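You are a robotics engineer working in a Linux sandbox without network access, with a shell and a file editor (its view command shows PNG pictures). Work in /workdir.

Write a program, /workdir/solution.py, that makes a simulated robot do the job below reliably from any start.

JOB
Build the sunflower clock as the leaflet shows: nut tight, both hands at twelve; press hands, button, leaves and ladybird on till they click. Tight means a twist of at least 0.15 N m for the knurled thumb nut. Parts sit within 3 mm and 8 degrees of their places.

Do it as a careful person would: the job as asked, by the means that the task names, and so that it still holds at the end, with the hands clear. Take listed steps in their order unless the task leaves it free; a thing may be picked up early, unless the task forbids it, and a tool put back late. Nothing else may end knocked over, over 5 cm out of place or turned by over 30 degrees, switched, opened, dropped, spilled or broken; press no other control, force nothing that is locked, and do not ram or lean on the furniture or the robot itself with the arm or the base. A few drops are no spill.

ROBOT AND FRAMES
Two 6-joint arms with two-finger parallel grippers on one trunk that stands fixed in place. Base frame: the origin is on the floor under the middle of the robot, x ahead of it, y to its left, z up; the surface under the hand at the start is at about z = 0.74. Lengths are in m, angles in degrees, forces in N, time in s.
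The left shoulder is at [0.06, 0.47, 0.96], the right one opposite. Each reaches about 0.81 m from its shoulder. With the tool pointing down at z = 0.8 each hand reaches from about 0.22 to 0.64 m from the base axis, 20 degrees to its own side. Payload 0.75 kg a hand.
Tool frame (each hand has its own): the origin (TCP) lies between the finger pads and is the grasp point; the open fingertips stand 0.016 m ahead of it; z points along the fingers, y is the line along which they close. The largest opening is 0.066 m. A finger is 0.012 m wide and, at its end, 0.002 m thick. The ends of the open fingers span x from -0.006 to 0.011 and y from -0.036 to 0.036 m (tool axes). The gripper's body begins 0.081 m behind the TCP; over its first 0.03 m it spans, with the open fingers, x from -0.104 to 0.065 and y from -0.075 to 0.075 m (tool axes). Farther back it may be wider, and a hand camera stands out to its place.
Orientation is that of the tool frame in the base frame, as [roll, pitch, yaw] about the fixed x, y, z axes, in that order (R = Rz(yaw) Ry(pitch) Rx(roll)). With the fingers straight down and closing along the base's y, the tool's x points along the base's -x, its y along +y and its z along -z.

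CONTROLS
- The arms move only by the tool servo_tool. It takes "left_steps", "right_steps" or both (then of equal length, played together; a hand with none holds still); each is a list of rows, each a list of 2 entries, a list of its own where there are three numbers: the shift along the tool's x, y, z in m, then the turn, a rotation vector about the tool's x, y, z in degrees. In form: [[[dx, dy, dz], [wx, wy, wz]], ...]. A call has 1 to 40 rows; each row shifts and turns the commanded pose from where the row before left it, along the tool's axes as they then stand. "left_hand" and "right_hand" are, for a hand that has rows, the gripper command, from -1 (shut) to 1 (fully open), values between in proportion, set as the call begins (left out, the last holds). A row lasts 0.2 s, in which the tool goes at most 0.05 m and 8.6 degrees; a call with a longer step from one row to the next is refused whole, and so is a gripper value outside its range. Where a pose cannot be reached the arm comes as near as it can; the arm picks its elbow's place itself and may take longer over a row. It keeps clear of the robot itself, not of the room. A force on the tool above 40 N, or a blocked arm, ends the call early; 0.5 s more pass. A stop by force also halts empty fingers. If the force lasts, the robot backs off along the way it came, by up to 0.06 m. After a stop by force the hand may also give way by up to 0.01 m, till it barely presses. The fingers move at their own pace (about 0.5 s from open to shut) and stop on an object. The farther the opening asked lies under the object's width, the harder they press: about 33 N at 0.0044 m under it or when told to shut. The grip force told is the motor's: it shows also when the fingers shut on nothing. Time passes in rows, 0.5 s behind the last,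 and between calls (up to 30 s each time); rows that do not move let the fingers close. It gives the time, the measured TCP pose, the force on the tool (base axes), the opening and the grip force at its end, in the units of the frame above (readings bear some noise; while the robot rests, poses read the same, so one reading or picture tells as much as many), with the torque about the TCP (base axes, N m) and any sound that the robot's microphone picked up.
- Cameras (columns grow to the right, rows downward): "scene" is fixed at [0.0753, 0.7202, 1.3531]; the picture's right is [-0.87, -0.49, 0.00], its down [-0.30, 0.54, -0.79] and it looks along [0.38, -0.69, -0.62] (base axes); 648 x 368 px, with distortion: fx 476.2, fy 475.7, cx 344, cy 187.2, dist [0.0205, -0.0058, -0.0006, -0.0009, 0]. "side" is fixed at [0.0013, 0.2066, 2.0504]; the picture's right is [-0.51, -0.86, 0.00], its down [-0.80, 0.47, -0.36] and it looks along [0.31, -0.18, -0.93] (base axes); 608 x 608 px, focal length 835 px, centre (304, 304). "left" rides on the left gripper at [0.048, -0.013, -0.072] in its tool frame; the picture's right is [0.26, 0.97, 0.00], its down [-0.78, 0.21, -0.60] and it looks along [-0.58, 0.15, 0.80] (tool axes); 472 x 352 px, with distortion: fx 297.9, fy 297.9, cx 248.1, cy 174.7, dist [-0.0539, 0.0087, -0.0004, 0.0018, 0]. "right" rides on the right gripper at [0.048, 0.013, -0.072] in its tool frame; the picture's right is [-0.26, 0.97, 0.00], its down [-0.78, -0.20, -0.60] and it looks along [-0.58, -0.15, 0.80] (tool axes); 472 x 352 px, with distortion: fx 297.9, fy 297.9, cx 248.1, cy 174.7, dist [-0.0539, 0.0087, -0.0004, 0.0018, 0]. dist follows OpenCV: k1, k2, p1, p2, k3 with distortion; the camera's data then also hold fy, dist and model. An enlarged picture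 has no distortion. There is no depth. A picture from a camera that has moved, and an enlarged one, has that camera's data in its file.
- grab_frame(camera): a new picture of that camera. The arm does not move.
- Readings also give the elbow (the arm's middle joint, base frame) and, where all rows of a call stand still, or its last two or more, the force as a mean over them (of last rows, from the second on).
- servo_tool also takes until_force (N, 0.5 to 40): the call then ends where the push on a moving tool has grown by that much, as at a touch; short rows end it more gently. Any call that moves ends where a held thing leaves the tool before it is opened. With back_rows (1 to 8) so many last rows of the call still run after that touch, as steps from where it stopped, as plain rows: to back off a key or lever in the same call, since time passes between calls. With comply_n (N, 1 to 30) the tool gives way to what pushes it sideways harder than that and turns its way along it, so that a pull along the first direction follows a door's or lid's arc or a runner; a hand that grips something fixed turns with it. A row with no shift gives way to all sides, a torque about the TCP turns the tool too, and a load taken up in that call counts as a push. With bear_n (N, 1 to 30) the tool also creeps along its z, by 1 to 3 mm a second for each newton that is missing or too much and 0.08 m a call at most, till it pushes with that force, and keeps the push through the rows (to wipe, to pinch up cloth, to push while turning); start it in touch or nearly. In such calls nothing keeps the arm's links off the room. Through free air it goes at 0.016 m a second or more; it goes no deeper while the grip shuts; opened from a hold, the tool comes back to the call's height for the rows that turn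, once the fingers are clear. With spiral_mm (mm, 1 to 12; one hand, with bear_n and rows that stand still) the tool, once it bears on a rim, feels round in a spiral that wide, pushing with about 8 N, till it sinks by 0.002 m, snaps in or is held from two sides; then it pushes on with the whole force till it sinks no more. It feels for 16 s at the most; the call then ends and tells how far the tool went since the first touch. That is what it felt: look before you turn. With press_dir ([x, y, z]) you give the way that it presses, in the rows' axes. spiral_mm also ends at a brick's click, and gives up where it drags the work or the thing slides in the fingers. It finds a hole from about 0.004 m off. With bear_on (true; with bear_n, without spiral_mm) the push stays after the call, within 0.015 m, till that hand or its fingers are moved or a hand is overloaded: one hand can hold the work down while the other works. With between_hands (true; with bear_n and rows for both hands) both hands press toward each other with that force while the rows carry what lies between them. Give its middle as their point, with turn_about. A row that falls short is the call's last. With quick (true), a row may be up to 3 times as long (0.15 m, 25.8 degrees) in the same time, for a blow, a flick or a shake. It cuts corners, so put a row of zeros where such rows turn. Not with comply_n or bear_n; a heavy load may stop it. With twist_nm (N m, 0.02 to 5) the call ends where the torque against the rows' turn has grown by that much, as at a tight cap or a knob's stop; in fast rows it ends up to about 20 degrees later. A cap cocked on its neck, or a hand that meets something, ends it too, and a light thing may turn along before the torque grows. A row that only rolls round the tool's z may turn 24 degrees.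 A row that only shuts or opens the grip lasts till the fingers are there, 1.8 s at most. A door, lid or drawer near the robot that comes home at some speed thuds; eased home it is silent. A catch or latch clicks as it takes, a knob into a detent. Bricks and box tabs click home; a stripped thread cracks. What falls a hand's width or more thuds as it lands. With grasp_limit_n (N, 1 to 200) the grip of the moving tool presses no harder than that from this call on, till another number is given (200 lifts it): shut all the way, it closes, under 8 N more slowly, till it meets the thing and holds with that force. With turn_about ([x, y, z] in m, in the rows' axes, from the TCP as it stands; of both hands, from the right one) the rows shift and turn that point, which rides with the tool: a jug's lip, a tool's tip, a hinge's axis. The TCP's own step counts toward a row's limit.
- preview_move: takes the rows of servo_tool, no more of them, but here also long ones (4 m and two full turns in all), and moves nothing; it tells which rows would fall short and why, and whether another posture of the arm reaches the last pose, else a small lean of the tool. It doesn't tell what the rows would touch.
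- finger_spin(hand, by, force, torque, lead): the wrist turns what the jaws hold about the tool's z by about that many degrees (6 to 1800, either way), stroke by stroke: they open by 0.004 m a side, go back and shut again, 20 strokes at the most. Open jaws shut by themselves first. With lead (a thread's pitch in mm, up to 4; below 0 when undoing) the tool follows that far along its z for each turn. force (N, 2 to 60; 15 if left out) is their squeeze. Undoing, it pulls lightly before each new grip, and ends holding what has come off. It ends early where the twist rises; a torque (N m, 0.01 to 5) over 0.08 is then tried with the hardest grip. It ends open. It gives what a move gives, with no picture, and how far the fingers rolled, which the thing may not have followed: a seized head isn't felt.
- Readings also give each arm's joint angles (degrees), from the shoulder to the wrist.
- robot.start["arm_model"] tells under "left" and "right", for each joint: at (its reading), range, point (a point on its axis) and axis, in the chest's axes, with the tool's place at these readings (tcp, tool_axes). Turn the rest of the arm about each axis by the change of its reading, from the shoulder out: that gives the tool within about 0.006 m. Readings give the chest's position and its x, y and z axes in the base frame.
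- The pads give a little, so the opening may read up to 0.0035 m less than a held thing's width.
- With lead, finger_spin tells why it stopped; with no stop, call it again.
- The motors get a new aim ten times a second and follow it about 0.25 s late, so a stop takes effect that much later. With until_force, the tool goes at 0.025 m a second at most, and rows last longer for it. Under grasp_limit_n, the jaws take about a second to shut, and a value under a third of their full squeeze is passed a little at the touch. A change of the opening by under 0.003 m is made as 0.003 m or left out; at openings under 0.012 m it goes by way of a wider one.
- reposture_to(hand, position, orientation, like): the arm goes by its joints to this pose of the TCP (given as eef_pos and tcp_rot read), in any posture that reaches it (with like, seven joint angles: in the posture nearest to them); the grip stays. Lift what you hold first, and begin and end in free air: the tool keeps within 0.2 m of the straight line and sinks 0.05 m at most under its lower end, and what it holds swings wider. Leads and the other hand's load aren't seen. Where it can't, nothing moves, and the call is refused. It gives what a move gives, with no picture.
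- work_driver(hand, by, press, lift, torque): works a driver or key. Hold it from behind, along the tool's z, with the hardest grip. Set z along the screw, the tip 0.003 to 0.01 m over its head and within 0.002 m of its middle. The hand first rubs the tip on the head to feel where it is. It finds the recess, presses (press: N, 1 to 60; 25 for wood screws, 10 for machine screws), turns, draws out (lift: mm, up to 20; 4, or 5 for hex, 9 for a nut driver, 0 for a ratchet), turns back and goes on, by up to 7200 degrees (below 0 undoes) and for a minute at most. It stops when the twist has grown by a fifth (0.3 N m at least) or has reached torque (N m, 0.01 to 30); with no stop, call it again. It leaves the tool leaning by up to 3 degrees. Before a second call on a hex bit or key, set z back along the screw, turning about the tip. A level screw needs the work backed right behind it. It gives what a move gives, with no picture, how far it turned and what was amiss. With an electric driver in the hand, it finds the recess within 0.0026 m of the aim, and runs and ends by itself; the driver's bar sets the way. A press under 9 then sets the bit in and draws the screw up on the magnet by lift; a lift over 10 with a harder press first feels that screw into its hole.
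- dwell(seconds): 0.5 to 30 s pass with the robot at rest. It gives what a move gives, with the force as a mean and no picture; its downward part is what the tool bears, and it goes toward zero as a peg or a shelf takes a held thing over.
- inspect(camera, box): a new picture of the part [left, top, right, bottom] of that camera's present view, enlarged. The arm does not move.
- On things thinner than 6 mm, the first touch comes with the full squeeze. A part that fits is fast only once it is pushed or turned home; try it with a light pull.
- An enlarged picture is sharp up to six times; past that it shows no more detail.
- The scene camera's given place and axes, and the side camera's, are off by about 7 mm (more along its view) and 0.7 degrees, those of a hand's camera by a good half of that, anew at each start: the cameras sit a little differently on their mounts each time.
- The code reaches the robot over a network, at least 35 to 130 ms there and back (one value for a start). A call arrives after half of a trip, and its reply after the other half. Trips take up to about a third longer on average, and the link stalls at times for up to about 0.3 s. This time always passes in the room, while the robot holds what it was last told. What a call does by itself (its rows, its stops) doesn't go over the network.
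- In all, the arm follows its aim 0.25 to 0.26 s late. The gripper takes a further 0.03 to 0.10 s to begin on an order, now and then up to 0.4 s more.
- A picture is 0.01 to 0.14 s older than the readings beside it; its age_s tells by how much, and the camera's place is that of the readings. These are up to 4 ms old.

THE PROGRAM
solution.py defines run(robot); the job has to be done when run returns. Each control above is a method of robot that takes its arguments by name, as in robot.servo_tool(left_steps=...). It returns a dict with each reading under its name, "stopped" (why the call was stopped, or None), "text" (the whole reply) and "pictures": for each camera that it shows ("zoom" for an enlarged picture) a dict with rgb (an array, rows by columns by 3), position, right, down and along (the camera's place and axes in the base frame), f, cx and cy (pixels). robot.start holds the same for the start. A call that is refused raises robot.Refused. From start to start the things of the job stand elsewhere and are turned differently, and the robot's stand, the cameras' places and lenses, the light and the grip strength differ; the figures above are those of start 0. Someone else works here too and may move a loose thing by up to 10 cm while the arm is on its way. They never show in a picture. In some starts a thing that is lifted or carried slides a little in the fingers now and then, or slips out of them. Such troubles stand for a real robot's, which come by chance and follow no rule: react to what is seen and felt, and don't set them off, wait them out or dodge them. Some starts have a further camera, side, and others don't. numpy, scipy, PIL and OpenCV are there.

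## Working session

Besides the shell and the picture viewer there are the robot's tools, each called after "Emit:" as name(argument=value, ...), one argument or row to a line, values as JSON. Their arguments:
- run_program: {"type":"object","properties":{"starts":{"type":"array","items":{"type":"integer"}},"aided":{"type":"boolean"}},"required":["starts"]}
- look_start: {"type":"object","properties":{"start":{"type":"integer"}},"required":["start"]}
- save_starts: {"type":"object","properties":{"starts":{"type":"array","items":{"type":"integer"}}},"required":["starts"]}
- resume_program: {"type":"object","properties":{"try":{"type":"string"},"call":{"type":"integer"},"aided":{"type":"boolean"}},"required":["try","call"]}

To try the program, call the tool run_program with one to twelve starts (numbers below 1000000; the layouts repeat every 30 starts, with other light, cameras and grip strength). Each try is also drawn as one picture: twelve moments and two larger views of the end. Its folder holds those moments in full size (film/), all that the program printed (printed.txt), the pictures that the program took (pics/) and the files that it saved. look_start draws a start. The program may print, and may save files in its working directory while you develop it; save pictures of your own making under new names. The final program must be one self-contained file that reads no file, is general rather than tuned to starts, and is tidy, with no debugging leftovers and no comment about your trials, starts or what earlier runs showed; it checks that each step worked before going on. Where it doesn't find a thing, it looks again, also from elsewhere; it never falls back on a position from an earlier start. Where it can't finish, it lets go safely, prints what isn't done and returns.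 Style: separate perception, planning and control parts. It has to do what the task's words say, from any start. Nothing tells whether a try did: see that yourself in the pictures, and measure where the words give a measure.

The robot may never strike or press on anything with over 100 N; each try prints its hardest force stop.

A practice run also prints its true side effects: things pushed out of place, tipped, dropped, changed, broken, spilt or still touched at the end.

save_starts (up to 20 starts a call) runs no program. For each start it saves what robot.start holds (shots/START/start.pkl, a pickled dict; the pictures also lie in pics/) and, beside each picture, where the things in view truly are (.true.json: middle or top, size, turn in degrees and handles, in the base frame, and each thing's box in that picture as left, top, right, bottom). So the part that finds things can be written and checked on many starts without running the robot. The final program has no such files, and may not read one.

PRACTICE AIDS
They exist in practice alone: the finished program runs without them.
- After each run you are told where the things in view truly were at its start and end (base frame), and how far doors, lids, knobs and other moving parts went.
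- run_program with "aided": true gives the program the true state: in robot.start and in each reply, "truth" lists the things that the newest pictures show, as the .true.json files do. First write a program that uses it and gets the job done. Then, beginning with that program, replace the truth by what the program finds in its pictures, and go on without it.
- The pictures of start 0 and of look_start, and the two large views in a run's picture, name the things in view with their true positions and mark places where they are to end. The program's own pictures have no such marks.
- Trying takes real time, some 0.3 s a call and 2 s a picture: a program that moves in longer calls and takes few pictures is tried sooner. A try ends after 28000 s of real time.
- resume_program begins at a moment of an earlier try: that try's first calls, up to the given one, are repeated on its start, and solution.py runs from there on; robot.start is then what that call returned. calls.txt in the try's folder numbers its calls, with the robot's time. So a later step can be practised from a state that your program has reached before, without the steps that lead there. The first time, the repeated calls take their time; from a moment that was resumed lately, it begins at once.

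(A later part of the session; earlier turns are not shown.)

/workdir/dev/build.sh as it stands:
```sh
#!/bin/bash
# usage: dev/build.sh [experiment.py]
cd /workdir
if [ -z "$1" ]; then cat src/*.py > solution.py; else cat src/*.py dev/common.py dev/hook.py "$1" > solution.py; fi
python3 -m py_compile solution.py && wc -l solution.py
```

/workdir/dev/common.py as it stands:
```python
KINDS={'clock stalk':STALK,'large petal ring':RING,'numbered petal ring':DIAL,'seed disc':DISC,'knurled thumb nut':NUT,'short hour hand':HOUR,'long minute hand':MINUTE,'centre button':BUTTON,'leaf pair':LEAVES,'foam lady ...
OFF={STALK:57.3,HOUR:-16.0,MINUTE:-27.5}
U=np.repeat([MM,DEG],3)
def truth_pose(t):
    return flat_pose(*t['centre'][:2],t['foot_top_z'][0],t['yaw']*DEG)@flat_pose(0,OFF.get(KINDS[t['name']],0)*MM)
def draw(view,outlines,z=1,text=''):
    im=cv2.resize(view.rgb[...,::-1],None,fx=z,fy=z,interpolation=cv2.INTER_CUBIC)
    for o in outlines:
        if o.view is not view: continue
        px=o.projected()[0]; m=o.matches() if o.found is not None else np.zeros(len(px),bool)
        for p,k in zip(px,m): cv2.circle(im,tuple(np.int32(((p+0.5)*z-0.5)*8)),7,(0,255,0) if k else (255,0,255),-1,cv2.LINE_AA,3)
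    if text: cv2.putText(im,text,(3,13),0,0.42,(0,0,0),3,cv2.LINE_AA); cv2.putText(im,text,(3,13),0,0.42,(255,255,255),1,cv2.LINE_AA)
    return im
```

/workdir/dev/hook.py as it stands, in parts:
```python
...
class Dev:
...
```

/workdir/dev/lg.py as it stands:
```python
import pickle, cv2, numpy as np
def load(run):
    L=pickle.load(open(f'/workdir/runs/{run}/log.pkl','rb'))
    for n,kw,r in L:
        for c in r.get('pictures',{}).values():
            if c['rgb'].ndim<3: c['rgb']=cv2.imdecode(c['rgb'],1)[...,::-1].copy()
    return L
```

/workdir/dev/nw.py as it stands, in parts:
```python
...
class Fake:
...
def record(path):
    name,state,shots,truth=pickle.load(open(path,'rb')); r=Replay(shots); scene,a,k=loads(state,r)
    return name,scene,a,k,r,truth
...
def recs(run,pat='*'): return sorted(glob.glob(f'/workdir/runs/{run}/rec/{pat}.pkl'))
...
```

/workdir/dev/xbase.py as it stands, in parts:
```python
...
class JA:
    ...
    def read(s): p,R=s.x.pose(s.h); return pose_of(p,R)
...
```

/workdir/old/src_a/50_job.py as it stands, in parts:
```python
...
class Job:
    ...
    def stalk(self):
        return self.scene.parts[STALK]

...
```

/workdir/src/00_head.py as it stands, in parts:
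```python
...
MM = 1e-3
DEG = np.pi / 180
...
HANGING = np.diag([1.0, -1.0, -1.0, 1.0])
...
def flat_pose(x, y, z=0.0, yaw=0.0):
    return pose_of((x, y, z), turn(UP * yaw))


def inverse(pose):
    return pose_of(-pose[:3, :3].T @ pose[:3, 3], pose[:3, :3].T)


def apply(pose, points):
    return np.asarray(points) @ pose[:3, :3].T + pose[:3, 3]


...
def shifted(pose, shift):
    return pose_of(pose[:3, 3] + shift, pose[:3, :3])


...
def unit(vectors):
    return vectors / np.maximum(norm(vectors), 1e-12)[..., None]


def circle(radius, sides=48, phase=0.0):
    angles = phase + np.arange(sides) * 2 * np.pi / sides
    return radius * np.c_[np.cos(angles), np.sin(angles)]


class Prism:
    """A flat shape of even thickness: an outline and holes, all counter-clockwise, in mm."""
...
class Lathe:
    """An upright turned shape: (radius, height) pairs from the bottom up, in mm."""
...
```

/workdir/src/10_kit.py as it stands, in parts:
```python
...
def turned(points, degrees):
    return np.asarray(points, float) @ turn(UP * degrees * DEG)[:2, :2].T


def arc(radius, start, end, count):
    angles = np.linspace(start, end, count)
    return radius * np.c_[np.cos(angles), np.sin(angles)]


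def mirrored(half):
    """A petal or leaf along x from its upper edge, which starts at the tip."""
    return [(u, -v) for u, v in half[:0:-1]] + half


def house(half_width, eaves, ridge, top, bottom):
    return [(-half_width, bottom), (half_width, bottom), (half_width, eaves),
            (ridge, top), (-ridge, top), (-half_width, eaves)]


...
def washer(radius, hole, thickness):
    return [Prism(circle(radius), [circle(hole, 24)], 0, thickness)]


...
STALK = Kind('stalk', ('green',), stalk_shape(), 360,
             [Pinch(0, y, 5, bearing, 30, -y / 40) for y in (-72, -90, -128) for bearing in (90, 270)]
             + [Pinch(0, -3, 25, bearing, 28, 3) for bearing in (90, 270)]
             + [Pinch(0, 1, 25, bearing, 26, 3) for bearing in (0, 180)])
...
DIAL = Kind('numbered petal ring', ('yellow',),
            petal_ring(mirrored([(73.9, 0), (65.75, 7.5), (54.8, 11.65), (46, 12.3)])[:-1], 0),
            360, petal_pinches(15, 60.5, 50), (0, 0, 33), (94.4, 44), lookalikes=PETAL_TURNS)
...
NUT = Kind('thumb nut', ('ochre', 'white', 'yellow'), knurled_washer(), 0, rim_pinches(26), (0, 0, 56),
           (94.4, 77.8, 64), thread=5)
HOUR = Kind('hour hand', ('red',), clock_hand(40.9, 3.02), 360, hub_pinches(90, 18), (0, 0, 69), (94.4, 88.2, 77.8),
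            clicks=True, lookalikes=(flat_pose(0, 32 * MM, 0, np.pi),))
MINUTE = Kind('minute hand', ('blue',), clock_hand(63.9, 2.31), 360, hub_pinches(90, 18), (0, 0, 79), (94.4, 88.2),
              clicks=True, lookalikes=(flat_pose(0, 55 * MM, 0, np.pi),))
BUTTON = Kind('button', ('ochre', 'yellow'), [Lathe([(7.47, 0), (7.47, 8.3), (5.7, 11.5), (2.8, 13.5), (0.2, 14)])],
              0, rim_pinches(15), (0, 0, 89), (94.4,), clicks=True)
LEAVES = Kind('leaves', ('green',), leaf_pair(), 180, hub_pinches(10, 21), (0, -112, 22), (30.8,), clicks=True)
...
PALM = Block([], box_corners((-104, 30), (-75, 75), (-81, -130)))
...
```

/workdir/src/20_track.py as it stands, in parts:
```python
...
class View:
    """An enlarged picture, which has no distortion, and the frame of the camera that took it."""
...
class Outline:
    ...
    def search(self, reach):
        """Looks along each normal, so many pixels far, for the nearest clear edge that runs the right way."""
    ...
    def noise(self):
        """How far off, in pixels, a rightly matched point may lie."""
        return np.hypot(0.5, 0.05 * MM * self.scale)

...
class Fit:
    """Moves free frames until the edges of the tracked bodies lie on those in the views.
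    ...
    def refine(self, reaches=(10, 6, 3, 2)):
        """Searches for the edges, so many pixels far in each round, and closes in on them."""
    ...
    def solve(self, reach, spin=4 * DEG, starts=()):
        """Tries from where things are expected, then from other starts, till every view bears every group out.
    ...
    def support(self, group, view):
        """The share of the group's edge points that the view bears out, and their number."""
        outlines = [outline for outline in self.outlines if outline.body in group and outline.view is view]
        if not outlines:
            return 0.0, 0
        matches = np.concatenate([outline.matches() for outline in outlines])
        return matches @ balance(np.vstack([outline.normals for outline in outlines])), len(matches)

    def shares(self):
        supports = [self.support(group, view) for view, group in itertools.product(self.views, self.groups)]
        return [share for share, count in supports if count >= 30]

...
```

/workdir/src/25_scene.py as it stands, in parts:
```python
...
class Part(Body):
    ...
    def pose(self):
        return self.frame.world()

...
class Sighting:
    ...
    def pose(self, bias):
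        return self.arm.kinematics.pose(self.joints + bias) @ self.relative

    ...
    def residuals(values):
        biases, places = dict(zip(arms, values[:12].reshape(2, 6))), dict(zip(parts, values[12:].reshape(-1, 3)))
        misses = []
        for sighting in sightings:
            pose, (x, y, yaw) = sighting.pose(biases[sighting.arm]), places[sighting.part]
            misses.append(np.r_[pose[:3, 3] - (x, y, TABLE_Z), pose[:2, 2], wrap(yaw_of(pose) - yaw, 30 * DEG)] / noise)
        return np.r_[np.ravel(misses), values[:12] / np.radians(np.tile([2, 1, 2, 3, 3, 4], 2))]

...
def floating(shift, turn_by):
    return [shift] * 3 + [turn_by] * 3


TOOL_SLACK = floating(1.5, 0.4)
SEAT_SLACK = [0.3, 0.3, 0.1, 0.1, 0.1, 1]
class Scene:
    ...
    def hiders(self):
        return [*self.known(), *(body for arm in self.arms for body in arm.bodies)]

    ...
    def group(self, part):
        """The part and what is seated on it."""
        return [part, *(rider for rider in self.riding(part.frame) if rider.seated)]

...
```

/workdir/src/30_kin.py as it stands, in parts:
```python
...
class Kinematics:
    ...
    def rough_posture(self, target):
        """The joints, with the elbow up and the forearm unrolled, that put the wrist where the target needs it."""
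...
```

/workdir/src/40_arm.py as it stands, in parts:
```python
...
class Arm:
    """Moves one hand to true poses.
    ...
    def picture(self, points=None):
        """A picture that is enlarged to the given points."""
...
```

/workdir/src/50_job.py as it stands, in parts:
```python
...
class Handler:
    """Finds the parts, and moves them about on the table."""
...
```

```bash
cd /workdir; grep -v '  \. ' runs/025_start0/log.txt | cut -c1-520 | head -44; grep '  \. ' runs/025_start0/log.txt | grep STOP | cut -c1-330 | head -3
```

```text
[0] start PREVIEW every row is in reach {'stopped': None, 'every row is in reach': '', 'truth': [{'name': 'clock stalk', 'centre': [0.336, 0.065, 0.787], 'size': [0.091, 0.205, 0.095], 'yaw': -93.0, 'tilt': 0, 'foot_top_z': [0.74, 0.835]}, {'name': 'large petal ring', 'centre': [0.523, 0.279, 0.745], 'size': [0.158, 0.158, 0.011], 'yaw': -100.0, 'tilt': 0, 'foot_top_z': [0.74, 0.751]}, {'name': 'numbered petal ring', 'centre': [0.485, -0.177, 0.745], 'size': [0.148, 0.148, 0.011], 'yaw': 172.0, 'tilt': 0, 'foot_top
[0] far PREVIEW left hand would fall short: row 1, 2 (row 1: joint 2 at its end (1 is at the shoulder); short by 0.017 m and 0.0 degrees; no clear posture reaches the last pose from here) {'stopped': None, 'left hand would fall short': 'row 1, 2 (row 1: joint 2 at its end (1 is at the shoulder); short by 0.017 m and 0.0 degrees; no clear posture reaches the last pose from here)', 'truth': [{'name': 'clock stalk', 'centre': [0.336, 0.065, 0.787], 'size': [0.091, 0.205, 0.095], 'yaw': -93.0, 'tilt': 0, 'foot_top_z': 
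[2] above cmd-joints [-0.43 -0.63  0.38  0.45  0.02 -0.62] pos [252.5 449.1 840.1] F [1.0, 0.5, 1.9]
[2] REPOST clock: 6.2 | left_eef_pos: [0.2509, 0.4495, 0.8394] | left_tcp_rot: [179.9, 0.0, 179.9] | left_contact_force: [3.0, 0.1, -0.8] | left_moment: [0.03, -0.13, -0.02] | left_finger_gap: 0.0 | left_gripper_force: 22.8 | left_joint angles: [6.2, -12.0, 0.0, 151.2, -0.1, 40.9, 6.2] | left_elbow: [0.0561, 0.4702, 1.2661] | right_eef_pos: [0.332, -0.1171, 1.002] | right_tcp_rot: [-179.3, -0.7, -179.8] | right_contact_force: [0.6, 0.6, 0.8] | right_moment: [0.01, 0.0, 0.01] | right_finger_gap: 0.066 | right_grippe
[2] reposted same cmd-joints [-0.33 -0.67  0.22  0.4  -0.08 -0.49] pos [250.9 449.5 839.4] F [3.0, 0.1, -0.8]
[3] still cmd-joints [-0.29 -0.67  0.07  0.39 -0.03 -0.43] pos [250.  449.7 838.9] F [2.4, -0.5, -1.5]
[3] REPOST clock: 8.3 | left_eef_pos: [0.256, 0.4491, 0.8492] | left_tcp_rot: [-179.4, 2.9, 179.8] | left_contact_force: [3.6, 0.4, -1.1] | left_moment: [0.05, -0.07, -0.05] | left_finger_gap: 0.0 | left_gripper_force: 23.1 | left_joint angles: [5.8, -15.1, 0.0, 151.3, 0.4, 40.9, 5.2] | left_elbow: [0.0399, 0.472, 1.265] | right_eef_pos: [0.332, -0.1172, 1.002] | right_tcp_rot: [-179.3, -0.7, -179.8] | right_contact_force: [0.7, 0.9, -0.4] | right_moment: [-0.03, -0.03, 0.0] | right_finger_gap: 0.066 | right_grippe
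[3] reposted up cmd-joints [ 0.13 -0.6   0.04 -0.23 -0.02  0.56] pos [256.  449.1 849.2] F [3.6, 0.4, -1.1]
[4] still cmd-joints [ 0.12 -0.56  0.   -0.22 -0.02  0.45] pos [255.8 449.1 849.2] F [1.6, 0.1, -1.1]
[5] rows down cmd-joints [-0.19  0.43 -0.15  0.21 -0.09 -0.29] pos [250.4 449.6 841.8] F [0.8, 0.5, 2.3]
[6] rows up cmd-joints [-0.16 -0.63 -0.16  0.2  -0.21 -0.25] pos [253.8 449.3 848.3] F [2.3, -0.4, -2.5]
[8] touch cmd-joints [0. 0. 0. 0. 0. 0.] pos [249.  450.9 755.6] F [0.3, 2.5, 3.8]
[9] bearing cmd-joints [0. 0. 0. 0. 0. 0.] pos [246.9 451.2 755.6] F [0.4, -2.0, 3.3]
[9] -0.0002, -0.0001, 0.9599]
chest axes: [[1.0, 0.0, 0.0001], [0.0, 1.0, 0.0002], [-0.0001, -0.0002, 1.0]]
stops so far: 2, the hardest at 52 N
stopped in row 4 (left hand): the force on the tool passed its limit at 44 N (the readings are from after the stop); the commanded pose is now the measured one
[9] after bear PREVIEW every row is in reach {'stopped': None, 'every row is in reach': '', 'truth': [{'name': 'clock stalk', 'centre': [0.336, 0.065, 0.787], 'size': [0.091, 0.205, 0.095], 'yaw': -93.0, 'tilt': 0, 'foot_top_z': [0.74, 0.835]}, {'name': 'large petal ring', 'centre': [0.523, 0.279, 0.745], 'size': [0.158, 0.158, 0.011], 'yaw': -100.0, 'tilt': 0, 'foot_top_z': [0.74, 0.751]}, {'name': 'numbered petal ring', 'centre': [0.485, -0.177, 0.745], 'size': [0.148, 0.148, 0.011], 'yaw': 172.0, 'tilt': 0, 'foo
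[10] still cmd-joints [ 0.06  0.36  0.02 -0.02 -0.48  0.08] pos [246.7 451.4 756.8] F [0.4, 0.1, -3.4]
[11] still cmd-joints [ 0.06  0.36  0.   -0.02 -0.47  0.08] pos [246.6 451.4 756.8] F [1.1, -0.1, -3.7]
[12] lifted cmd-joints [ 0.09  0.36 -0.93 -0.07 -0.03  0.13] pos [241.3 451.9 873. ] F [0.3, 0.0, -2.8]
[12] REPOST clock: 21.3 | left_eef_pos: [0.241, 0.4519, 0.8743] | left_tcp_rot: [180.0, -0.7, 180.0] | left_contact_force: [1.3, 0.7, -0.6] | left_moment: [-0.01, 0.13, 0.01] | left_finger_gap: 0.0 | left_gripper_force: 0.1 | left_joint angles: [5.7, -20.6, 0.0, 149.3, 0.1, 52.0, 5.5] | left_elbow: [0.011, 0.475, 1.2621] | right_eef_pos: [0.332, -0.1174, 1.0019] | right_tcp_rot: [-179.3, -0.8, -179.8] | right_contact_force: [0.6, 0.7, 0.0] | right_moment: [-0.01, -0.01, -0.01] | right_finger_gap: 0.066 | right_grip
[12] reposted cmd-joints [-0.01 -0.96 -0.16  0.   -0.38 -0.01] pos [241.  451.9 874.3] F [1.3, 0.7, -0.6]
[14] touch cmd-joints [0. 0. 0. 0. 0. 0.] pos [251.6 450.3 755.6] F [1.0, -1.2, 1.2]
[15] bearing cmd-joints [0. 0. 0. 0. 0. 0.] pos [251.6 450.3 755.5] F [-0.4, -1.6, 5.1]
[15] -0.0002, -0.0001, 0.9599]
chest axes: [[1.0, 0.0, 0.0001], [0.0, 1.0, 0.0002], [-0.0001, -0.0002, 1.0]]
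stops so far: 4, the hardest at 52 N
stopped in row 4 (left hand): the force on the tool passed its limit at 44 N (the readings are from after the stop); the commanded pose is now the measured one
[15] after bear PREVIEW every row is in reach {'stopped': None, 'every row is in reach': '', 'truth': [{'name': 'clock stalk', 'centre': [0.336, 0.065, 0.787], 'size': [0.091, 0.205, 0.095], 'yaw': -93.0, 'tilt': 0, 'foot_top_z': [0.74, 0.835]}, {'name': 'large petal ring', 'centre': [0.523, 0.279, 0.745], 'size': [0.158, 0.158, 0.011], 'yaw': -100.0, 'tilt': 0, 'foot_top_z': [0.74, 0.751]}, {'name': 'numbered petal ring', 'centre': [0.485, -0.177, 0.745], 'size': [0.148, 0.148, 0.011], 'yaw': 172.0, 'tilt': 0, 'fo
[16] still cmd-joints [-0.    0.34  0.03 -0.13 -0.77  0.12] pos [250.4 450.3 756.7] F [0.7, -0.2, -3.9]
[17] still cmd-joints [-0.    0.34  0.03 -0.13 -0.77  0.12] pos [250.4 450.3 756.7] F [0.1, 0.4, -3.9]
[18] lifted cmd-joints [-0.12 -0.31 -0.31  0.03 -0.08 -0.14] pos [248.5 450.3 873.2] F [-0.5, 0.8, -2.9]
[18] REPOST clock: 31.6 | left_eef_pos: [0.2483, 0.4505, 0.8743] | left_tcp_rot: [179.9, -0.5, -179.8] | left_contact_force: [1.2, -0.6, -1.8] | left_moment: [-0.02, 0.03, -0.02] | left_finger_gap: 0.0 | left_gripper_force: 0.1 | left_joint angles: [6.0, -19.0, 0.0, 148.1, -0.1, 51.6, 6.2] | left_elbow: [0.0189, 0.4741, 1.263] | right_eef_pos: [0.332, -0.1174, 1.0018] | right_tcp_rot: [-179.3, -0.8, -179.8] | right_contact_force: [1.1, 0.1, 0.5] | right_moment: [-0.01, 0.01, 0.02] | right_finger_gap: 0.066 | right_
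[18] reposted cmd-joints [ 0.04 -0.94 -0.23  0.01 -0.23  0.03] pos [248.3 450.5 874.3] F [1.2, -0.6, -1.8]
[20] touch cmd-joints [0. 0. 0. 0. 0. 0.] pos [251.4 449.4 755.6] F [-0.1, -2.2, 4.5]
[21] bearing cmd-joints [0. 0. 0. 0. 0. 0.] pos [251.4 449.4 755.5] F [-1.1, -1.3, 2.7]
[21] -0.0002, -0.0001, 0.9599]
chest axes: [[1.0, 0.0, 0.0001], [0.0, 1.0, 0.0001], [-0.0001, -0.0001, 1.0]]
stops so far: 6, the hardest at 52 N
stopped in row 3 (left hand): the force on the tool passed its limit at 51 N (the readings are from after the stop); the commanded pose is now the measured one
[21] after bear PREVIEW every row is in reach {'stopped': None, 'every row is in reach': '', 'truth': [{'name': 'clock stalk', 'centre': [0.336, 0.065, 0.787], 'size': [0.091, 0.205, 0.095], 'yaw': -93.0, 'tilt': 0, 'foot_top_z': [0.74, 0.835]}, {'name': 'large petal ring', 'centre': [0.523, 0.279, 0.745], 'size': [0.158, 0.158, 0.011], 'yaw': -100.0, 'tilt': 0, 'foot_top_z': [0.74, 0.751]}, {'name': 'numbered petal ring', 'centre': [0.485, -0.177, 0.745], 'size': [0.148, 0.148, 0.011], 'yaw': 172.0, 'tilt': 0, 'fo
[22] still cmd-joints [-0.01  0.36 -0.06  0.01 -0.29 -0.02] pos [251.1 449.4 756.6] F [1.0, -0.8, -4.9]
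[23] still cmd-joints [ 0.02  0.4  -0.09  0.01 -0.31  0.01] pos [251.  449.5 756.7] F [1.4, -1.0, -3.4]
[8]   . servo_ l 8  t 14.90 F [0.3, 2.5, 3.8]  M [0.12, -0.13, -0.01] gap 0.80 STOP stopped in row 8 (left hand): the force on the tool passed its limit at 52 N (the readings are from after the stop); the commanded pose is now the measured one stops so far: 1, the hardest at 52 N | stopped in row 8 (left hand): the force on the 
[9]   . servo_ l 15 {'bear_n': 20} t 16.60 F [0.4, -2.0, 3.3] [-3.94, 1.21, 13.77] M [-0.04, -0.04, -0.02] gap 0.00 STOP stopped in row 4 (left hand): the force on the tool passed its limit at 44 N (the readings are from after the stop); the commanded pose is now the measured one stops so far: 2, the hardest at 52 N | stopped in
[14]   . servo_ l 8  t 25.30 F [1.0, -1.2, 1.2]  M [-0.07, -0.1, 0.04] gap 0.00 STOP stopped in row 8 (left hand): the force on the tool passed its limit at 40 N (the readings are from after the stop); the commanded pose is now the measured one stops so far: 3, the hardest at 52 N | stopped in row 8 (left hand): the force on the
```

```bash
cd /workdir; cat > tmp/m4.py <<'E'
exec(open('/workdir/dev/nw.py').read())
f=Fake(9); arm=Arm(f,'right'); K=arm.kinematics
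for m in pickle.load(open(f'/workdir/runs/024_start9/moves.pkl','rb')):
    if m['call'] in (578,590,683):
        p=K.pose(m['after']); print(m['call'],np.degrees(m['after']).round(0),p[:3,3]/MM,'x axis',p[:3,0]); c=apply(p,PALM.corners)/MM; print(c[np.argsort(c[:,0])[:3]])
print(f.start['chest position'],K.shoulder)
E
python3 tmp/m4.py; grep -h "robot's body\|would meet" runs/02[0-4]*/log.txt | grep -o "(row.*" | sed 's/short by.*//; s/row [0-9]*//' | sort | uniq -c; grep -l "would meet" runs/02[0-4]*/log.txt; ls tmp/*.py dev/*.py | tr '\n' ' '
```

```text
578 [ 62.  30. 109.  -2.  41. 143.] [ 251.2 -116.7  765.2] x axis [-0.19  0.98 -0.01]
[[ 168.17 -101.23  892.84]
 [ 169.58 -101.31  843.86]
 [ 193.51 -232.81  893.78]]
683 [ 61.  26. 115.   0.  30. 137.] [ 250.7 -118.3  770.6] x axis [-0.25  0.96  0.1 ]
[[ 162.26 -123.5   895.4 ]
 [ 165.45 -117.49  846.88]
 [ 195.86 -252.49  881.62]]
[-0.0002, 0.0002, 0.9598] [ 0.06 -0.47  0.96]
      2 (: the arm would meet the robot's body; 
runs/024_start9/log.txt
dev/a4.py dev/an.py dev/cal1.py dev/cal2.py dev/calib.py dev/common.py dev/e1.py dev/e2.py dev/e3.py dev/e4.py dev/e5.py dev/hook.py dev/lay.py dev/lg.py dev/mont.py dev/nw.py dev/ov.py dev/params.py dev/plot.py dev/tr.py dev/track_old.py dev/x0.py dev/x1.py dev/x2.py dev/x3.py dev/x4.py dev/xbase.py dev/xnut.py tmp/c1.py tmp/c2.py tmp/f1.py tmp/f2.py tmp/g1.py tmp/g2.py tmp/g3.py tmp/g4.py tmp/id1.py tmp/id2.py tmp/k1.py tmp/l1.py tmp/l2.py tmp/m1.py tmp/m2.py tmp/m3.py tmp/m4.py tmp/n1.py tmp/o1.py tmp/p1.py tmp/q1.py tmp/r1.py tmp/s1.py tmp/t1.py tmp/v1.py 
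```

View /workdir/start0/pics/000_side.png

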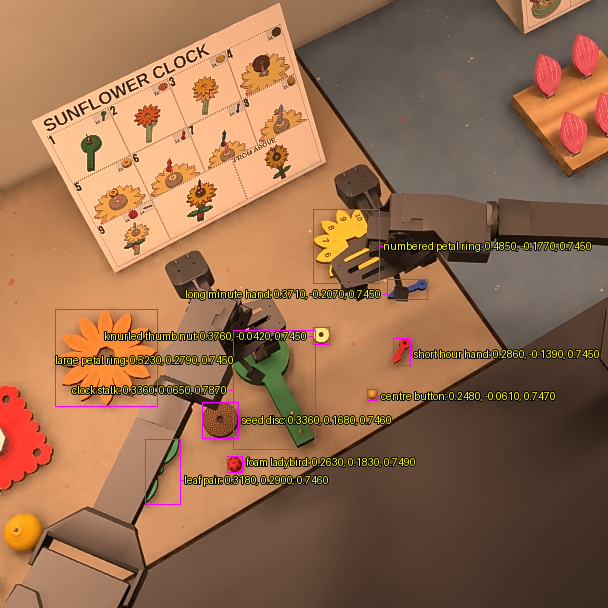

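```bash
cd /workdir; cat > dev/x1.py <<'E'
import re
def experiment(robot):
    h = Handler(robot); out = []
    for arm in h.arms:
        K = arm.kinematics; side = np.sign(K.shoulder[1])
        for y in (-0.05, 0.1, 0.25) if side < 0 else (0.1,):
            for z in (0.755, 0.81):
                for bearing in range(0, 360, 30):
                    at = lambda x, z: flat_pose(x, side * y, z, bearing * DEG) @ HANGING
                    j = K.solve(at(0.33, z), K.rough_posture(at(0.33, z)))
                    poses = [K.pose(q) for q in np.linspace(arm.command, j, 8)] + [at(x, z) for x in np.arange(0.32, 0.15, -0.006)]
                    rows = [[s[:3].tolist(), np.degrees(s[3:]).tolist()] for s in map(step_between, poses, poses[1:])]
                    t = robot.robot.preview_move(**{arm.side + '_steps': rows})['text']
                    m = re.search(r'\(row (\d+): (.*?);', t)
                    p = poses[int(m.group(1))] if m else poses[-1]
                    out.append((arm.side, y, z, bearing, p, m and m.group(2)))
    pickle.dump(out, open('deck.pkl', 'wb'))
E
dev/build.sh dev/x1.py
```

```text
2358 solution.py
```

Emit:
run_program(
  starts=[9],
  aided=true,
)

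```text
start 9: the program ran to its end; ended at 8 s after 96 calls; force stops 0; side effects: none; picture: runs/026_start9/film.png
truly, at the start (base frame, m): clock stalk middle [0.359, 0.074, 0.787], turned -101.0 degrees; large petal ring middle [0.456, 0.265, 0.745], turned 57.0 degrees; numbered petal ring middle [0.409, -0.279, 0.745], turned -165.0 degrees; seed disc middle [0.436, -0.121, 0.746], turned -81.0 degrees; knurled thumb nut middle [0.427, -0.055, 0.745], turned -77.0 degrees; short hour hand middle [0.257, -0.043, 0.745], turned 167.0 degrees; long minute hand middle [0.254, -0.147, 0.745], turned -171.0 degrees; centre button middle [0.313, -0.042, 0.747], turned -95.0 degrees; leaf pair middle [0.262, 0.272, 0.746], turned 88.0 degrees; foam ladybird middle [0.527, 0.021, 0.749], turned -23.0 degrees; spire middle [0.282, 0.435, 0.758], turned -90.0 degrees; lotus petal middle [0.458, -0.599, 0.788], turned -90.0 degrees; leaflet middle [0.754, 0.094, 0.873], turned -84.0 degrees
truly, at the end (base frame, m): clock stalk middle [0.359, 0.074, 0.787], turned -101.0 degrees; large petal ring middle [0.456, 0.265, 0.745], turned 57.0 degrees; numbered petal ring middle [0.409, -0.279, 0.745], turned -165.0 degrees; seed disc middle [0.436, -0.121, 0.746], turned -81.0 degrees; knurled thumb nut middle [0.427, -0.055, 0.745], turned -77.0 degrees; short hour hand middle [0.257, -0.043, 0.745], turned 167.0 degrees; long minute hand middle [0.254, -0.147, 0.745], turned -171.0 degrees; centre button middle [0.313, -0.042, 0.747], turned -95.0 degrees; leaf pair middle [0.262, 0.272, 0.746], turned 88.0 degrees; foam ladybird middle [0.527, 0.021, 0.749], turned -23.0 degrees; spire middle [0.282, 0.435, 0.758], turned -90.0 degrees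; lotus petal middle [0.458, -0.599, 0.788], turned -90.0 degrees
calls 0 real 32 cpu 1
```

```bash
cd /workdir; cat > tmp/m5.py <<'E'
exec(open('/workdir/dev/nw.py').read())
D=pickle.load(open('/workdir/runs/026_start9/deck.pkl','rb'))
import collections
rows=collections.defaultdict(list)
for side,y,z,b,p,why in D:
    rows[side,y,z].append(f"{p[0,3]*1e3:.0f}/{apply(p,PALM.corners)[:,0].min()*1e3:.0f}{'' if why and 'body' in why else '*'}")
for k,v in rows.items(): print(k,*v)
print(set(d[-1] for d in D))
E
python3 tmp/m5.py
```

```text
('left', 0.1, 0.755) 200/96 224/96 248/131 248/173 242/162 230/167 236/206 224/161 242/162 248/173 290/173* 224/96
('left', 0.1, 0.81) 188/84 212/84 224/107 224/149 230/150 212/149 188/158 212/149 224/144 224/149 296/179* 212/84
('right', -0.05, 0.755) 200/96 224/96 248/131 248/173 242/162 224/161 236/206 236/173 242/162 248/173 248/131 224/96
('right', -0.05, 0.81) 355/229* 330/202* 330/213* 355/275* 330/250* 330/267* 330/300* 330/267* 330/250* 355/275* 355/259* 355/232*
('right', 0.1, 0.755) 200/96 224/96 290/173* 248/173 242/162 224/161 236/206 236/173 242/162 248/173 248/131 224/96
('right', 0.1, 0.81) 188/84 218/90 290/173* 224/149 224/144 212/149 188/158 212/149 230/150 224/149 224/107 212/84
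('right', 0.25, 0.755) 200/96 224/96 248/131 248/173 242/162 224/161 236/206 236/173 242/162 248/173 248/131 224/96
('right', 0.25, 0.81) 188/84 212/84 224/107 224/149 224/144 212/149 188/158 212/149 230/150 224/149 224/107 212/84
{'the arm would meet the other arm', 'joint 6 at its end (1 is at the shoulder)', "the arm would meet the robot's body"}
```

```bash
cd /workdir; grep -h "heard" runs/02[0-4]*/log.txt | grep -o "heard.*" | cut -c1-60 | sort | uniq -c; grep -c "" runs/02[0-4]*/log.txt | tr '\n' ' '; echo; grep -H "slipped\|has slid\|left the\|leaves the" runs/0*/log.txt | cut -c1-200 | head; for r in runs/024*; do echo $r; grep ' hold \[' $r/log.txt | sed 's/  */ /g; s/\[ /[/g; s/hold //; s/gap.*//' | awk 'NR%2==0' | tr '\n' ' ' | cut -c1-700; echo; done
```

```text
      1 heard: pop
     27 heard: snap
runs/020_start0/log.txt:222 runs/021_start3/log.txt:62 runs/022_start3/log.txt:410 runs/023_start0/log.txt:1370 runs/023_start1/log.txt:384 runs/023_start15/log.txt:1038 runs/023_start5/log.txt:1140 runs/024_start0/log.txt:1130 runs/024_start12/log.txt:839 runs/024_start15/log.txt:371 runs/024_start19/log.txt:1201 runs/024_start2/log.txt:1175 runs/024_start26/log.txt:1063 runs/024_start5/log.txt:1153 runs/024_start9/log.txt:828 
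runs/019_start3/log.txt:[522]   . servo_ r 6 {'twist_nm': 0.2} t 500.80 F [-1.2, 2.9, -0.2]  M [-0.04, 0.0, 0.04] gap 8.70 STOP stopped in row 6 (right hand): the held thing left the tool; the command
runs/021_start3/log.txt:[555]   . servo_ r 2 {'twist_nm': 1.0} t 520.70 F [-1.7, 0.8, 0.4]  M [0.05, -0.11, -0.01] gap 0.00 STOP stopped in row 2 (right hand): the held thing left the tool; the comman
runs/023_start15/log.txt:[959]   . servo_ r 40 {'twist_nm': 0.25} t 997.90 F [1.7, 4.4, 0.8]  M [-0.1, 0.08, 0.04] gap 0.00 STOP stopped in row 37 (right hand): the held thing left the tool; the comma
runs/023_start5/log.txt:[713]   . servo_ r 40 {'twist_nm': 0.25} t 848.50 F [2.0, 3.2, -0.5]  M [-0.06, 0.1, 0.0] gap 0.00 STOP stopped in row 6 (right hand): the held thing left the tool; the command
runs/024_start9/log.txt:[494]   . servo_ r 37 {'twist_nm': 0.25} t 651.20 F [0.9, 1.3, 0.8]  M [-0.16, 0.02, 0.01] gap 0.00 STOP stopped in row 21 (right hand): the held thing left the tool; the comma
runs/024_start0
[245] [0.9 0.1 0.2 0.5 -0.3 -0.3]  [266] [0.4 -0.2 -0.9 0.6 -0.3 -0.3]  [290] [-0.6 3.2 -1.1 0.3 -0. -0.1]  [307] [0.2 -0.2 0.8 -0. 0.5 -0.3]  [378] [-1.5 -1. 0.2 -0.3 0.9 -0. ]  [424] [0.4 -0.2 -0.8 0.5 0. -0.3]  [483] [0.6 -0.5 -0. 1.1 0. -0.1]  [665] [-0.2 -1. 0.2 -2.1 -0.6 -2.5]  [744] [-0.8 -1.9 -3.6 -1.2 -0. -2.2]  [884] [1. 0.1 -1.9 1.4 -1. 1.2]  [950] [-0.1 0.2 -0.9 1.3 -0.1 -0.3]  [991] [-2.5 -1.2 -3.6 0.6 1.9 -1.7]  [1036] [0.1 -0. 0.4 -1. 0.4 0.2]  

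runs/024_start12
[193] [-0.2 1.2 0.8 -1.2 -1.6 0.3]  [212] [-0.3 3. -1.9 0.7 -0.7 0. ]  [231] [-1.3 -0.3 0.8 -0.2 1. -0.6]  [284] [-0.1 0.6 -1.1 0.5 -0.3 -0.3]  [347] [-0.7 -0.4 0.8 -0. -0.3 -2.7]  [423] [-0. -0.6 -0.5 -0.3 -0.1 -0.4]  [655] [0.5 0.8 -1.3 1. -0.5 -1.2]  

runs/024_start15
[138] [0.4 -1. -0.9 1. -1.1 -0.4]  [158] [0. 4.4 -3. 1. -0.4 -0.3]  [178] [-2.5 -1.7 0. -0.7 0.6 -0. ]  

runs/024_start19
[135] [-0.6 -0.3 2. 0.8 -0.3 0.1]  [155] [0.8 0.1 0.3 0.2 -0.8 0.5]  [185] [0.7 2. -0.1 1.1 -1.2 -0.8]  [202] [1. -0.4 2.7 -0.1 -0.9 -0.6]  [261] [-0.3 -1.5 0.1 -0.2 -0.1 -0. ]  [338] [-0.9 0.3 -0.4 -1.5 0.4 -0.5]  [401] [-0.5 0.9 1.6 1.2 1.5 -0.6]  [586] [-0.4 -2.6 -1.2 -2. -0.3 -0.3]  [639] [0.7 1.8 -0.3 0.7 -0.5 1. ]  [892] [-0.1 0.3 0.8 2.2 0.9 -0.4]  

runs/024_start2
[115] [-0.6 1.7 -0.2 0.7 0.1 0.4]  [133] [0.7 -0.3 2. -0. -0.8 -0.6]  [207] [-0.2 -2.8 1.1 -1.3 -0.6 -0.5]  [254] [0.7 -0.2 0.1 -0.4 -0.5 -0.2]  [272] [-0. 1.4 0.2 0.1 1.4 0.5]  [718] [-0.3 0.1 -0.3 0.4 -0.3 -0.4]  [737] [0.2 1.2 0.5 0.1 0.3 -0.6]  [963] [0.5 0.3 -1.2 1.4 -1.3 1.2]  [1042] [0.4 1.2 -0.4 0.6 0.4 2.6]  [1100] [0.2 0.2 2.1 0.2 0.1 -0. ]  [1154] [0.4 -0.4 -1.7 0.6 0.8 -1.6]  [1216] [-0.2 0.1 0.3 2.6 -0.2 -3.8]  

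runs/024_start26
[143] [-0.8 -0.1 0. -1.2 -0.5 0.8]  [166] [-1.3 -0.7 -1. 0.5 0.2 -1.6]  [190] [-2.4 0.2 -0.4 0.9 -0.1 0.9]  [209] [0.6 1.9 -0.1 0.1 0.2 -0.9]  [227] [0.9 -1.6 0.4 -0.7 -0.3 0.5]  [253] [0.6 -1.7 -0.2 -0.2 0.1 0.2]  [271] [-0.3 -0.2 -0.3 -0. 0.1 -0.3]  [322] [1.7 -0.6 2.3 -0.3 -1. 0.2]  [416] [-1.4 -0.3 0.2 0.8 0.7 -1.2]  [494] [0.3 0.6 0.6 3.1 -1.9 0.2]  [653] [-0.2 -0.6 -0.4 -1.6 0.1 -1.5]  [720] [-0.3 -0.8 -2.4 -1.1 0.9 0.3]  [1073] [-0.4 -0.8 -0.3 -0.9 2. 0.7]  

runs/024_start5
[121] [-0.9 -0.2 -0.3 1.2 -0.3 -0.1]  [139] [-0.2 3.7 -2.7 0.5 -0.6 -0.4]  [159] [-0.5 1.2 -1.2 0.6 -0.1 0.1]  [229] [-3.8 -3.3 -1.2 0.7 -0.9 -0.1]  [286] [1.4 1.2 0.1 1.4 0.3 1.2]  [304] [0.6 1.3 0.3 0.3 0.3 -1.8]  [370] [0. -0.1 0.6 -2. 1.3 0.5]  [620] [0.9 2. -1.5 1. 0.4 1.1]  [637] [0.5 1.8 -1. -0.1 -2.5 0.5]  [708] [-0.4 -1.9 -0.3 -0.1 1.7 -1.4]  [769] [-0. 0.8 0.3 2.8 -0.4 0.5]  [787] [0.1 -0. 1. 0.1 0.4 -0.7]  [823] [1.5 0.7 -1.5 -1.9 -1.5 -0.7]  [877] [-0.2 -0.2 2.1 0.6 -1.6 -1.1]  

runs/024_start9
[120] [-0.1 -0.7 0.6 -2.2 -0.7 0.1]  [150] [-1.4 -0. 0.3 -0.3 0.4 -1.1]  [176] [0.7 1.6 -0.3 0.6 0.2 -0.8]  [196] [-0.3 -0.4 0.9 -0.4 -0.1 -0.4]  [246] [0.6 2.2 0.1 1.1 -0.2 -0.9]  [313] [-1.6 0.4 -1.5 -0. -0.4 -0.7]  [361] [0.6 -0.8 -0.6 -0. -0.9 0.1]  [537] [0.3 2.3 -1.1 -0.1 0.2 -1.6]  [635] [0.2 0. -5.6 0.3 0.4 -0.4]  
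```

```bash
cd /workdir; cat > tmp/w1.py <<'E'
exec(open('/workdir/dev/nw.py').read())
Dev.log=open('/dev/null','w')
_vi=View.__init__
GAMMA=[1]
def vi(self,picture,frame):
    _vi(self,picture,frame)
    if GAMMA[0]!=1: self.image=128*(self.image/128+0.02)**GAMMA[0]/GAMMA[0]*0.9
View.__init__=vi
for run,call in [a.split(':') for a in sys.argv[1:]]:
    f=[f for f in recs('024_start'+run,'*watch*') if int(os.path.basename(f)[:4])>=int(call)][0]
    for g in (1,0.5):
        GAMMA[0]=g; out=[]
        for d in (-4,-2,0,2,4):
            name,scene,a,k,r,truth=record(f); arms,part=a[:2]; T={KINDS[m]:t for m,t in truth.items() if m in KINDS}
            los=unit(part.frame.local[:3,3]-arms[0].camera.local[:3,3]); first=part.frame.local
            part.frame.local=shifted(first,los*d*MM)
            views=[arm.picture() for arm in arms]; clock=[b for b in scene.group(scene.stalk) if b is not part]
            slacks={**{b.frame:SEAT_SLACK for b in clock},**{arm.tool:TOOL_SLACK for arm in arms},scene.stalk.frame:[1,1,0.2,0.3,0.3,0.7],part.frame:floating(2,3)}
            fit=Fit(views,[[part],clock],scene.hiders(),slacks).refine((9,6,3,2))
            out.append(f'{(part.frame.local-first)[:3,3]@los/MM:.1f}:'+'/'.join(f'{fit.support([part],v)[0]*100:.0f}' for v in views))
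        true=(inverse(truth_pose(T[STALK]))@truth_pose(T[part.kind]))[:3,3]; part.frame.local=first
        print(run,os.path.basename(f)[:17],g,*out,'truth-prior',((true-(inverse(scene.stalk.pose)@part.pose)[:3,3])/MM).round(1))
E
for r in 0 9 26 5 2 19; do grep -A3 '>> post_observer' runs/024_start$r/log.txt | head -0; awk '/>> step minute/{m=1} m&&/post_observer/{print FILENAME, $1; exit}' runs/024_start$r/log.txt; done; python3 tmp/w1.py 0:746 9:637 26:722 5:710 2:1044 19:641
```

```text
runs/024_start0/log.txt [745]
runs/024_start9/log.txt [636]
runs/024_start26/log.txt [721]
runs/024_start5/log.txt [709]
runs/024_start2/log.txt [1043]
runs/024_start19/log.txt [640]
0 0749_watch_minute 1 -3.0:65/38 -2.8:66/34 -0.3:90/20 1.4:75/20 2.1:76/8 truth-prior [-0.4  2.2  2.5]
0 0749_watch_minute 0.5 -3.1:58/37 -2.9:62/35 -0.3:90/25 1.3:84/24 2.2:77/14 truth-prior [-0.3  2.2  2.5]
9 0640_watch_minute 1 -3.6:59/32 -1.4:81/65 -1.0:84/58 0.4:81/34 1.7:76/13 truth-prior [ 0.8  0.3 -1. ]
9 0640_watch_minute 0.5 -4.2:51/16 -1.6:79/67 -1.1:85/64 0.5:84/37 2.2:73/14 truth-prior [ 0.8  0.2 -0.9]
26 0725_watch_minute 1 -1.5:73/57 -1.5:72/60 -1.4:77/51 0.8:82/7 1.1:79/6 truth-prior [-0.1  0.9  1.1]
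26 0725_watch_minute 0.5 -2.8:62/24 -1.5:78/57 -1.3:78/51 0.7:86/8 1.8:74/4 truth-prior [-0.1  0.9  1.1]
5 0713_watch_minute 1 -1.6:65/48 -1.2:74/54 -1.0:79/50 0.9:85/27 2.2:70/5 truth-prior [0.3 1.3 0.7]
5 0713_watch_minute 0.5 -1.6:68/41 -1.2:70/55 -1.2:72/55 1.0:88/29 2.6:74/8 truth-prior [0.2 1.4 0.8]
2 1047_watch_minute 1 -3.9:64/29 -2.1:78/79 -2.1:78/79 0.6:82/21 3.2:61/17 truth-prior [-0.5 -1.1  1.1]
2 1047_watch_minute 0.5 -4.2:58/29 -2.2:71/80 -1.9:71/57 0.7:79/21 4.0:73/20 truth-prior [-0.5 -1.1  1.2]
19 0644_watch_minute 1 -3.9:51/14 -1.7:82/69 -1.7:81/69 0.2:80/14 2.0:70/12 truth-prior [-0.4 -0.6  1.1]
19 0644_watch_minute 0.5 -4.3:45/19 -1.8:73/72 -1.8:77/74 0.3:75/21 3.0:66/15 truth-prior [-0.4 -0.5  1.2]
```

```bash
cd /workdir; cat > tmp/w2.py <<'E'
exec(open('/workdir/dev/nw.py').read())
Dev.log=open('/dev/null','w')
import re,collections
res=collections.defaultdict(list)
for run in sys.argv[1:]:
    for call in re.findall(r'\[(\d+)\] >> post_observer',open(f'/workdir/runs/{run}/log.txt').read()):
        f=[f for f in recs(run,'*watch*') if int(os.path.basename(f)[:4])>=int(call)][0]
        best=[]
        for d in (-3.5,-1.7,0,1.7):
            name,scene,a,k,r,truth=record(f); arms,part=a[:2]
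            if part.radius>0.075 and part.kind is not LEAVES: break
            los=unit(part.frame.local[:3,3]-arms[0].camera.local[:3,3]); first=part.frame.local
            part.frame.local=shifted(first,los*d*MM)
            views=[arm.picture() for arm in arms]; clock=[b for b in scene.group(scene.stalk) if b is not part]
            slacks={**{b.frame:SEAT_SLACK for b in clock},**{arm.tool:TOOL_SLACK for arm in arms},scene.stalk.frame:[1,1,0.2,0.3,0.3,0.7],part.frame:floating(2,3)}
            fit=Fit(views,[[part],clock],scene.hiders(),slacks).refine((9,6,3,2))
            s=[fit.support([part],v)[0]*100 for v in views]; two=part.frame.local
            Fit(views[:1],[[part]],scene.hiders(),{part.frame:floating(3,0.5)}).refine((4,3,2,2))
            best.append((sum(s),f'{(two-first)[:3,3]@los/MM:.1f},{(part.frame.local-two)[:3,3]@los/MM:.1f}:{s[0]:.0f}/{s[1]:.0f}'))
        if best: res[part.kind.name].append(max(best)[1])
for k,v in res.items(): print(k,*v)
E
(python3 tmp/w2.py 024_start{0,2,5} > tmp/o1 &  python3 tmp/w2.py 024_start{9,12,19,26} > tmp/o2; wait); cat tmp/o1 tmp/o2 | sort
```

```text
button 0.6,-0.4:84/78 1.3,-0.5:89/73 0.9,-0.7:79/77
hour hand -0.6,0.3:82/59 -1.8,1.2:63/69 -2.2,1.3:52/48
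hour hand -1.3,1.2:79/65 -1.0,0.8:77/60 -1.0,0.4:64/72 -0.6,0.4:81/72
ladybird -0.3,0.3:74/78 -0.8,0.2:83/90 -0.6,-0.3:81/82 0.5,-0.6:75/67
leaves -4.2,1.9:43/41 -2.6,1.6:59/66 -2.7,1.8:46/68
minute hand -0.3,0.3:90/20 -4.0,2.2:65/54 -2.1,1.4:78/79 -1.0,0.9:79/50
minute hand -1.4,1.1:82/67 -1.7,1.1:83/68 -0.4,1.0:71/43 -0.1,0.4:58/46 -1.5,1.7:72/61 -1.4,1.0:80/61
numbered petal ring -0.5,0.6:82/67 -1.1,1.0:75/66 -0.5,0.6:80/71
numbered petal ring 0.2,0.0:88/68 -1.2,1.2:73/67 -0.6,1.0:80/65 -0.9,0.8:78/81
seed disc -0.0,0.1:70/63 -0.0,0.1:68/76 -0.1,0.4:75/79 -0.1,0.2:72/72
seed disc -0.2,0.2:65/78 -0.1,0.2:63/72 -0.4,0.3:70/77
thumb nut 0.0,-0.4:71/58 0.2,-0.3:70/46 0.4,-0.5:72/54 0.6,-0.5:69/48
thumb nut 0.7,-0.6:69/58 0.7,-0.6:73/49 0.9,-0.2:67/55
```

```bash
cd /workdir; cat > tmp/w3.py <<'E'
exec(open('/workdir/dev/nw.py').read())
Dev.log=open('/dev/null','w')
import re,collections
from scipy.optimize import minimize
def hand(L,hole):
    def f(R=8.92,w=4.5,t=8.95,dL=0,hw=7.5,h=hole,b=16.9,c=15):
        neck=np.arcsin(w/R); l=L+dL
        return [Prism([(w,l-b),(hw,l-c),(0,l),(-hw,l-c),(-w,l-b),*arc(R,np.pi/2+neck,2.5*np.pi-neck,32)],[circle(h,24)],0,t)]
    return f
def leaves(R=10.45,h=3.66,t=11.6,tl=11.6,s=1.0,sw=1.0,z0=0.0):
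    leaf=np.array(mirrored([(69.1,0),(61.5,5.8),(54,10.1),(45,13.9),(34,15.9),(23,14.1),(15.5,10.5),(8.5,4.6)]))*[s,sw]
    return washer(R,h,t)+[Prism(turned(leaf,a),[],z0,tl) for a in (10,190)]
def nut(R=13.4,r=12.4,h=4.53,t=9.6): return [Prism(circle(1,48)*np.tile([R,r],24)[:,None],[circle(h,24)],0,t)]
def button(R=7.47,t=8.3,r2=5.7,t2=11.5,top=14): return [Lathe([(R,0),(R,t),(r2,t2),(2.8,top-0.5),(0.2,top)])]
def dial(s=1.0,sw=1.0,t=10.55,hs=1.0):
    p=np.array(mirrored([(73.9,0),(65.75,7.5),(54.8,11.65),(46,12.3)])[:-1])*[s,sw]
    return [Prism(np.vstack([turned(p,30*k) for k in range(12)]),[np.array(house(14.8,5.3,5.35,15.8,-12.8))*hs],0,t)]
F={'hour':(HOUR,hand(40.9,3.02)),'minute':(MINUTE,hand(63.9,2.31)),'leaves':(LEAVES,leaves),'nut':(NUT,nut),'button':(BUTTON,button),'dial':(DIAL,dial)}
import inspect as I
for word in sys.argv[1:]:
    kind,make=F[word]; P={k:v.default for k,v in I.signature(make).parameters.items()}; cases=[]
    for run in ('024_start'+s for s in '0 2 5 9 12 19 26'.split()):
        fs=[f for f in recs(run,'*watch_'+kind.name.split()[0]+'*')]
        for f in dict.fromkeys(fs[1:2]+fs[3:4]+fs[-1:] if word!='nut' else fs[1:2]+fs[3:4]):
            best=[]
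            for d in (-3,-1.5,0):
                name,scene,a,k,r,truth=record(f); arms,part=a[:2]
                if len(arms)<2: break
                if part.frame.parent is arms[0].tool: part.frame.local=shifted(part.frame.local,unit(part.frame.local[:3,3]-arms[0].camera.local[:3,3])*d*MM)
                elif d: continue
                views=[arm.picture() for arm in arms]; clock=[b for b in scene.group(scene.stalk) if b is not part]
                slacks={**{b.frame:SEAT_SLACK for b in clock},**{arm.tool:TOOL_SLACK for arm in arms},scene.stalk.frame:[1,1,0.2,0.3,0.3,0.7],part.frame:floating(2,3)}
                fit=Fit(views,[[part],clock],scene.hiders(),slacks).solve(5*MM)
                best.append((min(fit.shares() or [0]),len(best),views,part,scene))
            if best and max(best)[0]>0.5: cases.append(max(best)[2:]); cases[-1][1].frame.anchor=None
    def score(P):
        total=[]; solids=make(**P)
        for views,part,scene in cases:
            part.solids=solids; keep=part.frame.local
            fit=Fit(views,[[part]],scene.hiders(),{part.frame:floating(2,3)}).refine((5,3))
            total+= [np.mean(o.found*np.exp(-(o.residuals()/o.noise())**2/4)) for o in fit.outlines]; part.frame.local=keep
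        return np.mean(total)
    s0=best=score(P)
    for step in (1,1,0.5):
        for k in P:
            d=step*(0.008 if k in('s','sw','hs') else 0.3 if k in ('t','tl','z0','dL','b','c','top','t2') else 0.12)
            for sign in (1,-1):
                moved=False
                while True:
                    Q={**P,k:P[k]+sign*d}; s=score(Q)
                    if s<=best+0.001: break
                    P,best,moved=Q,s,True
                if moved: break
    print(word,len(cases),f'{s0:.3f}->{best:.3f}',{k:round(v,3) for k,v in P.items()},flush=True)
E
(timeout 570 python3 tmp/w3.py minute hour nut > tmp/o1 2>&1 &  timeout 570 python3 tmp/w3.py leaves button dial > tmp/o2 2>&1; wait); cat tmp/o1 tmp/o2
```

```text
minute 11 0.704->0.704 {'R': 8.92, 'w': 4.5, 't': 8.95, 'dL': 0, 'hw': 7.5, 'h': 2.31, 'b': 16.9, 'c': 15}
hour 19 0.675->0.685 {'R': 8.92, 'w': 4.5, 't': 8.95, 'dL': 0, 'hw': 7.38, 'h': 2.9, 'b': 16.9, 'c': 15}
nut 13 0.529->0.557 {'R': 13.4, 'r': 12.52, 'h': 4.65, 't': 9.75}
leaves 7 0.642->0.719 {'R': 10.33, 'h': 3.66, 't': 11.75, 'tl': 11.6, 's': 1.0, 'sw': 0.992, 'z0': 0.15}
button 7 0.709->0.825 {'R': 7.53, 't': 8.9, 'r2': 5.88, 't2': 11.65, 'top': 13.85}
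dial 16 0.684->0.695 {'s': 1.0, 'sw': 1.0, 't': 10.55, 'hs': 0.988}
```

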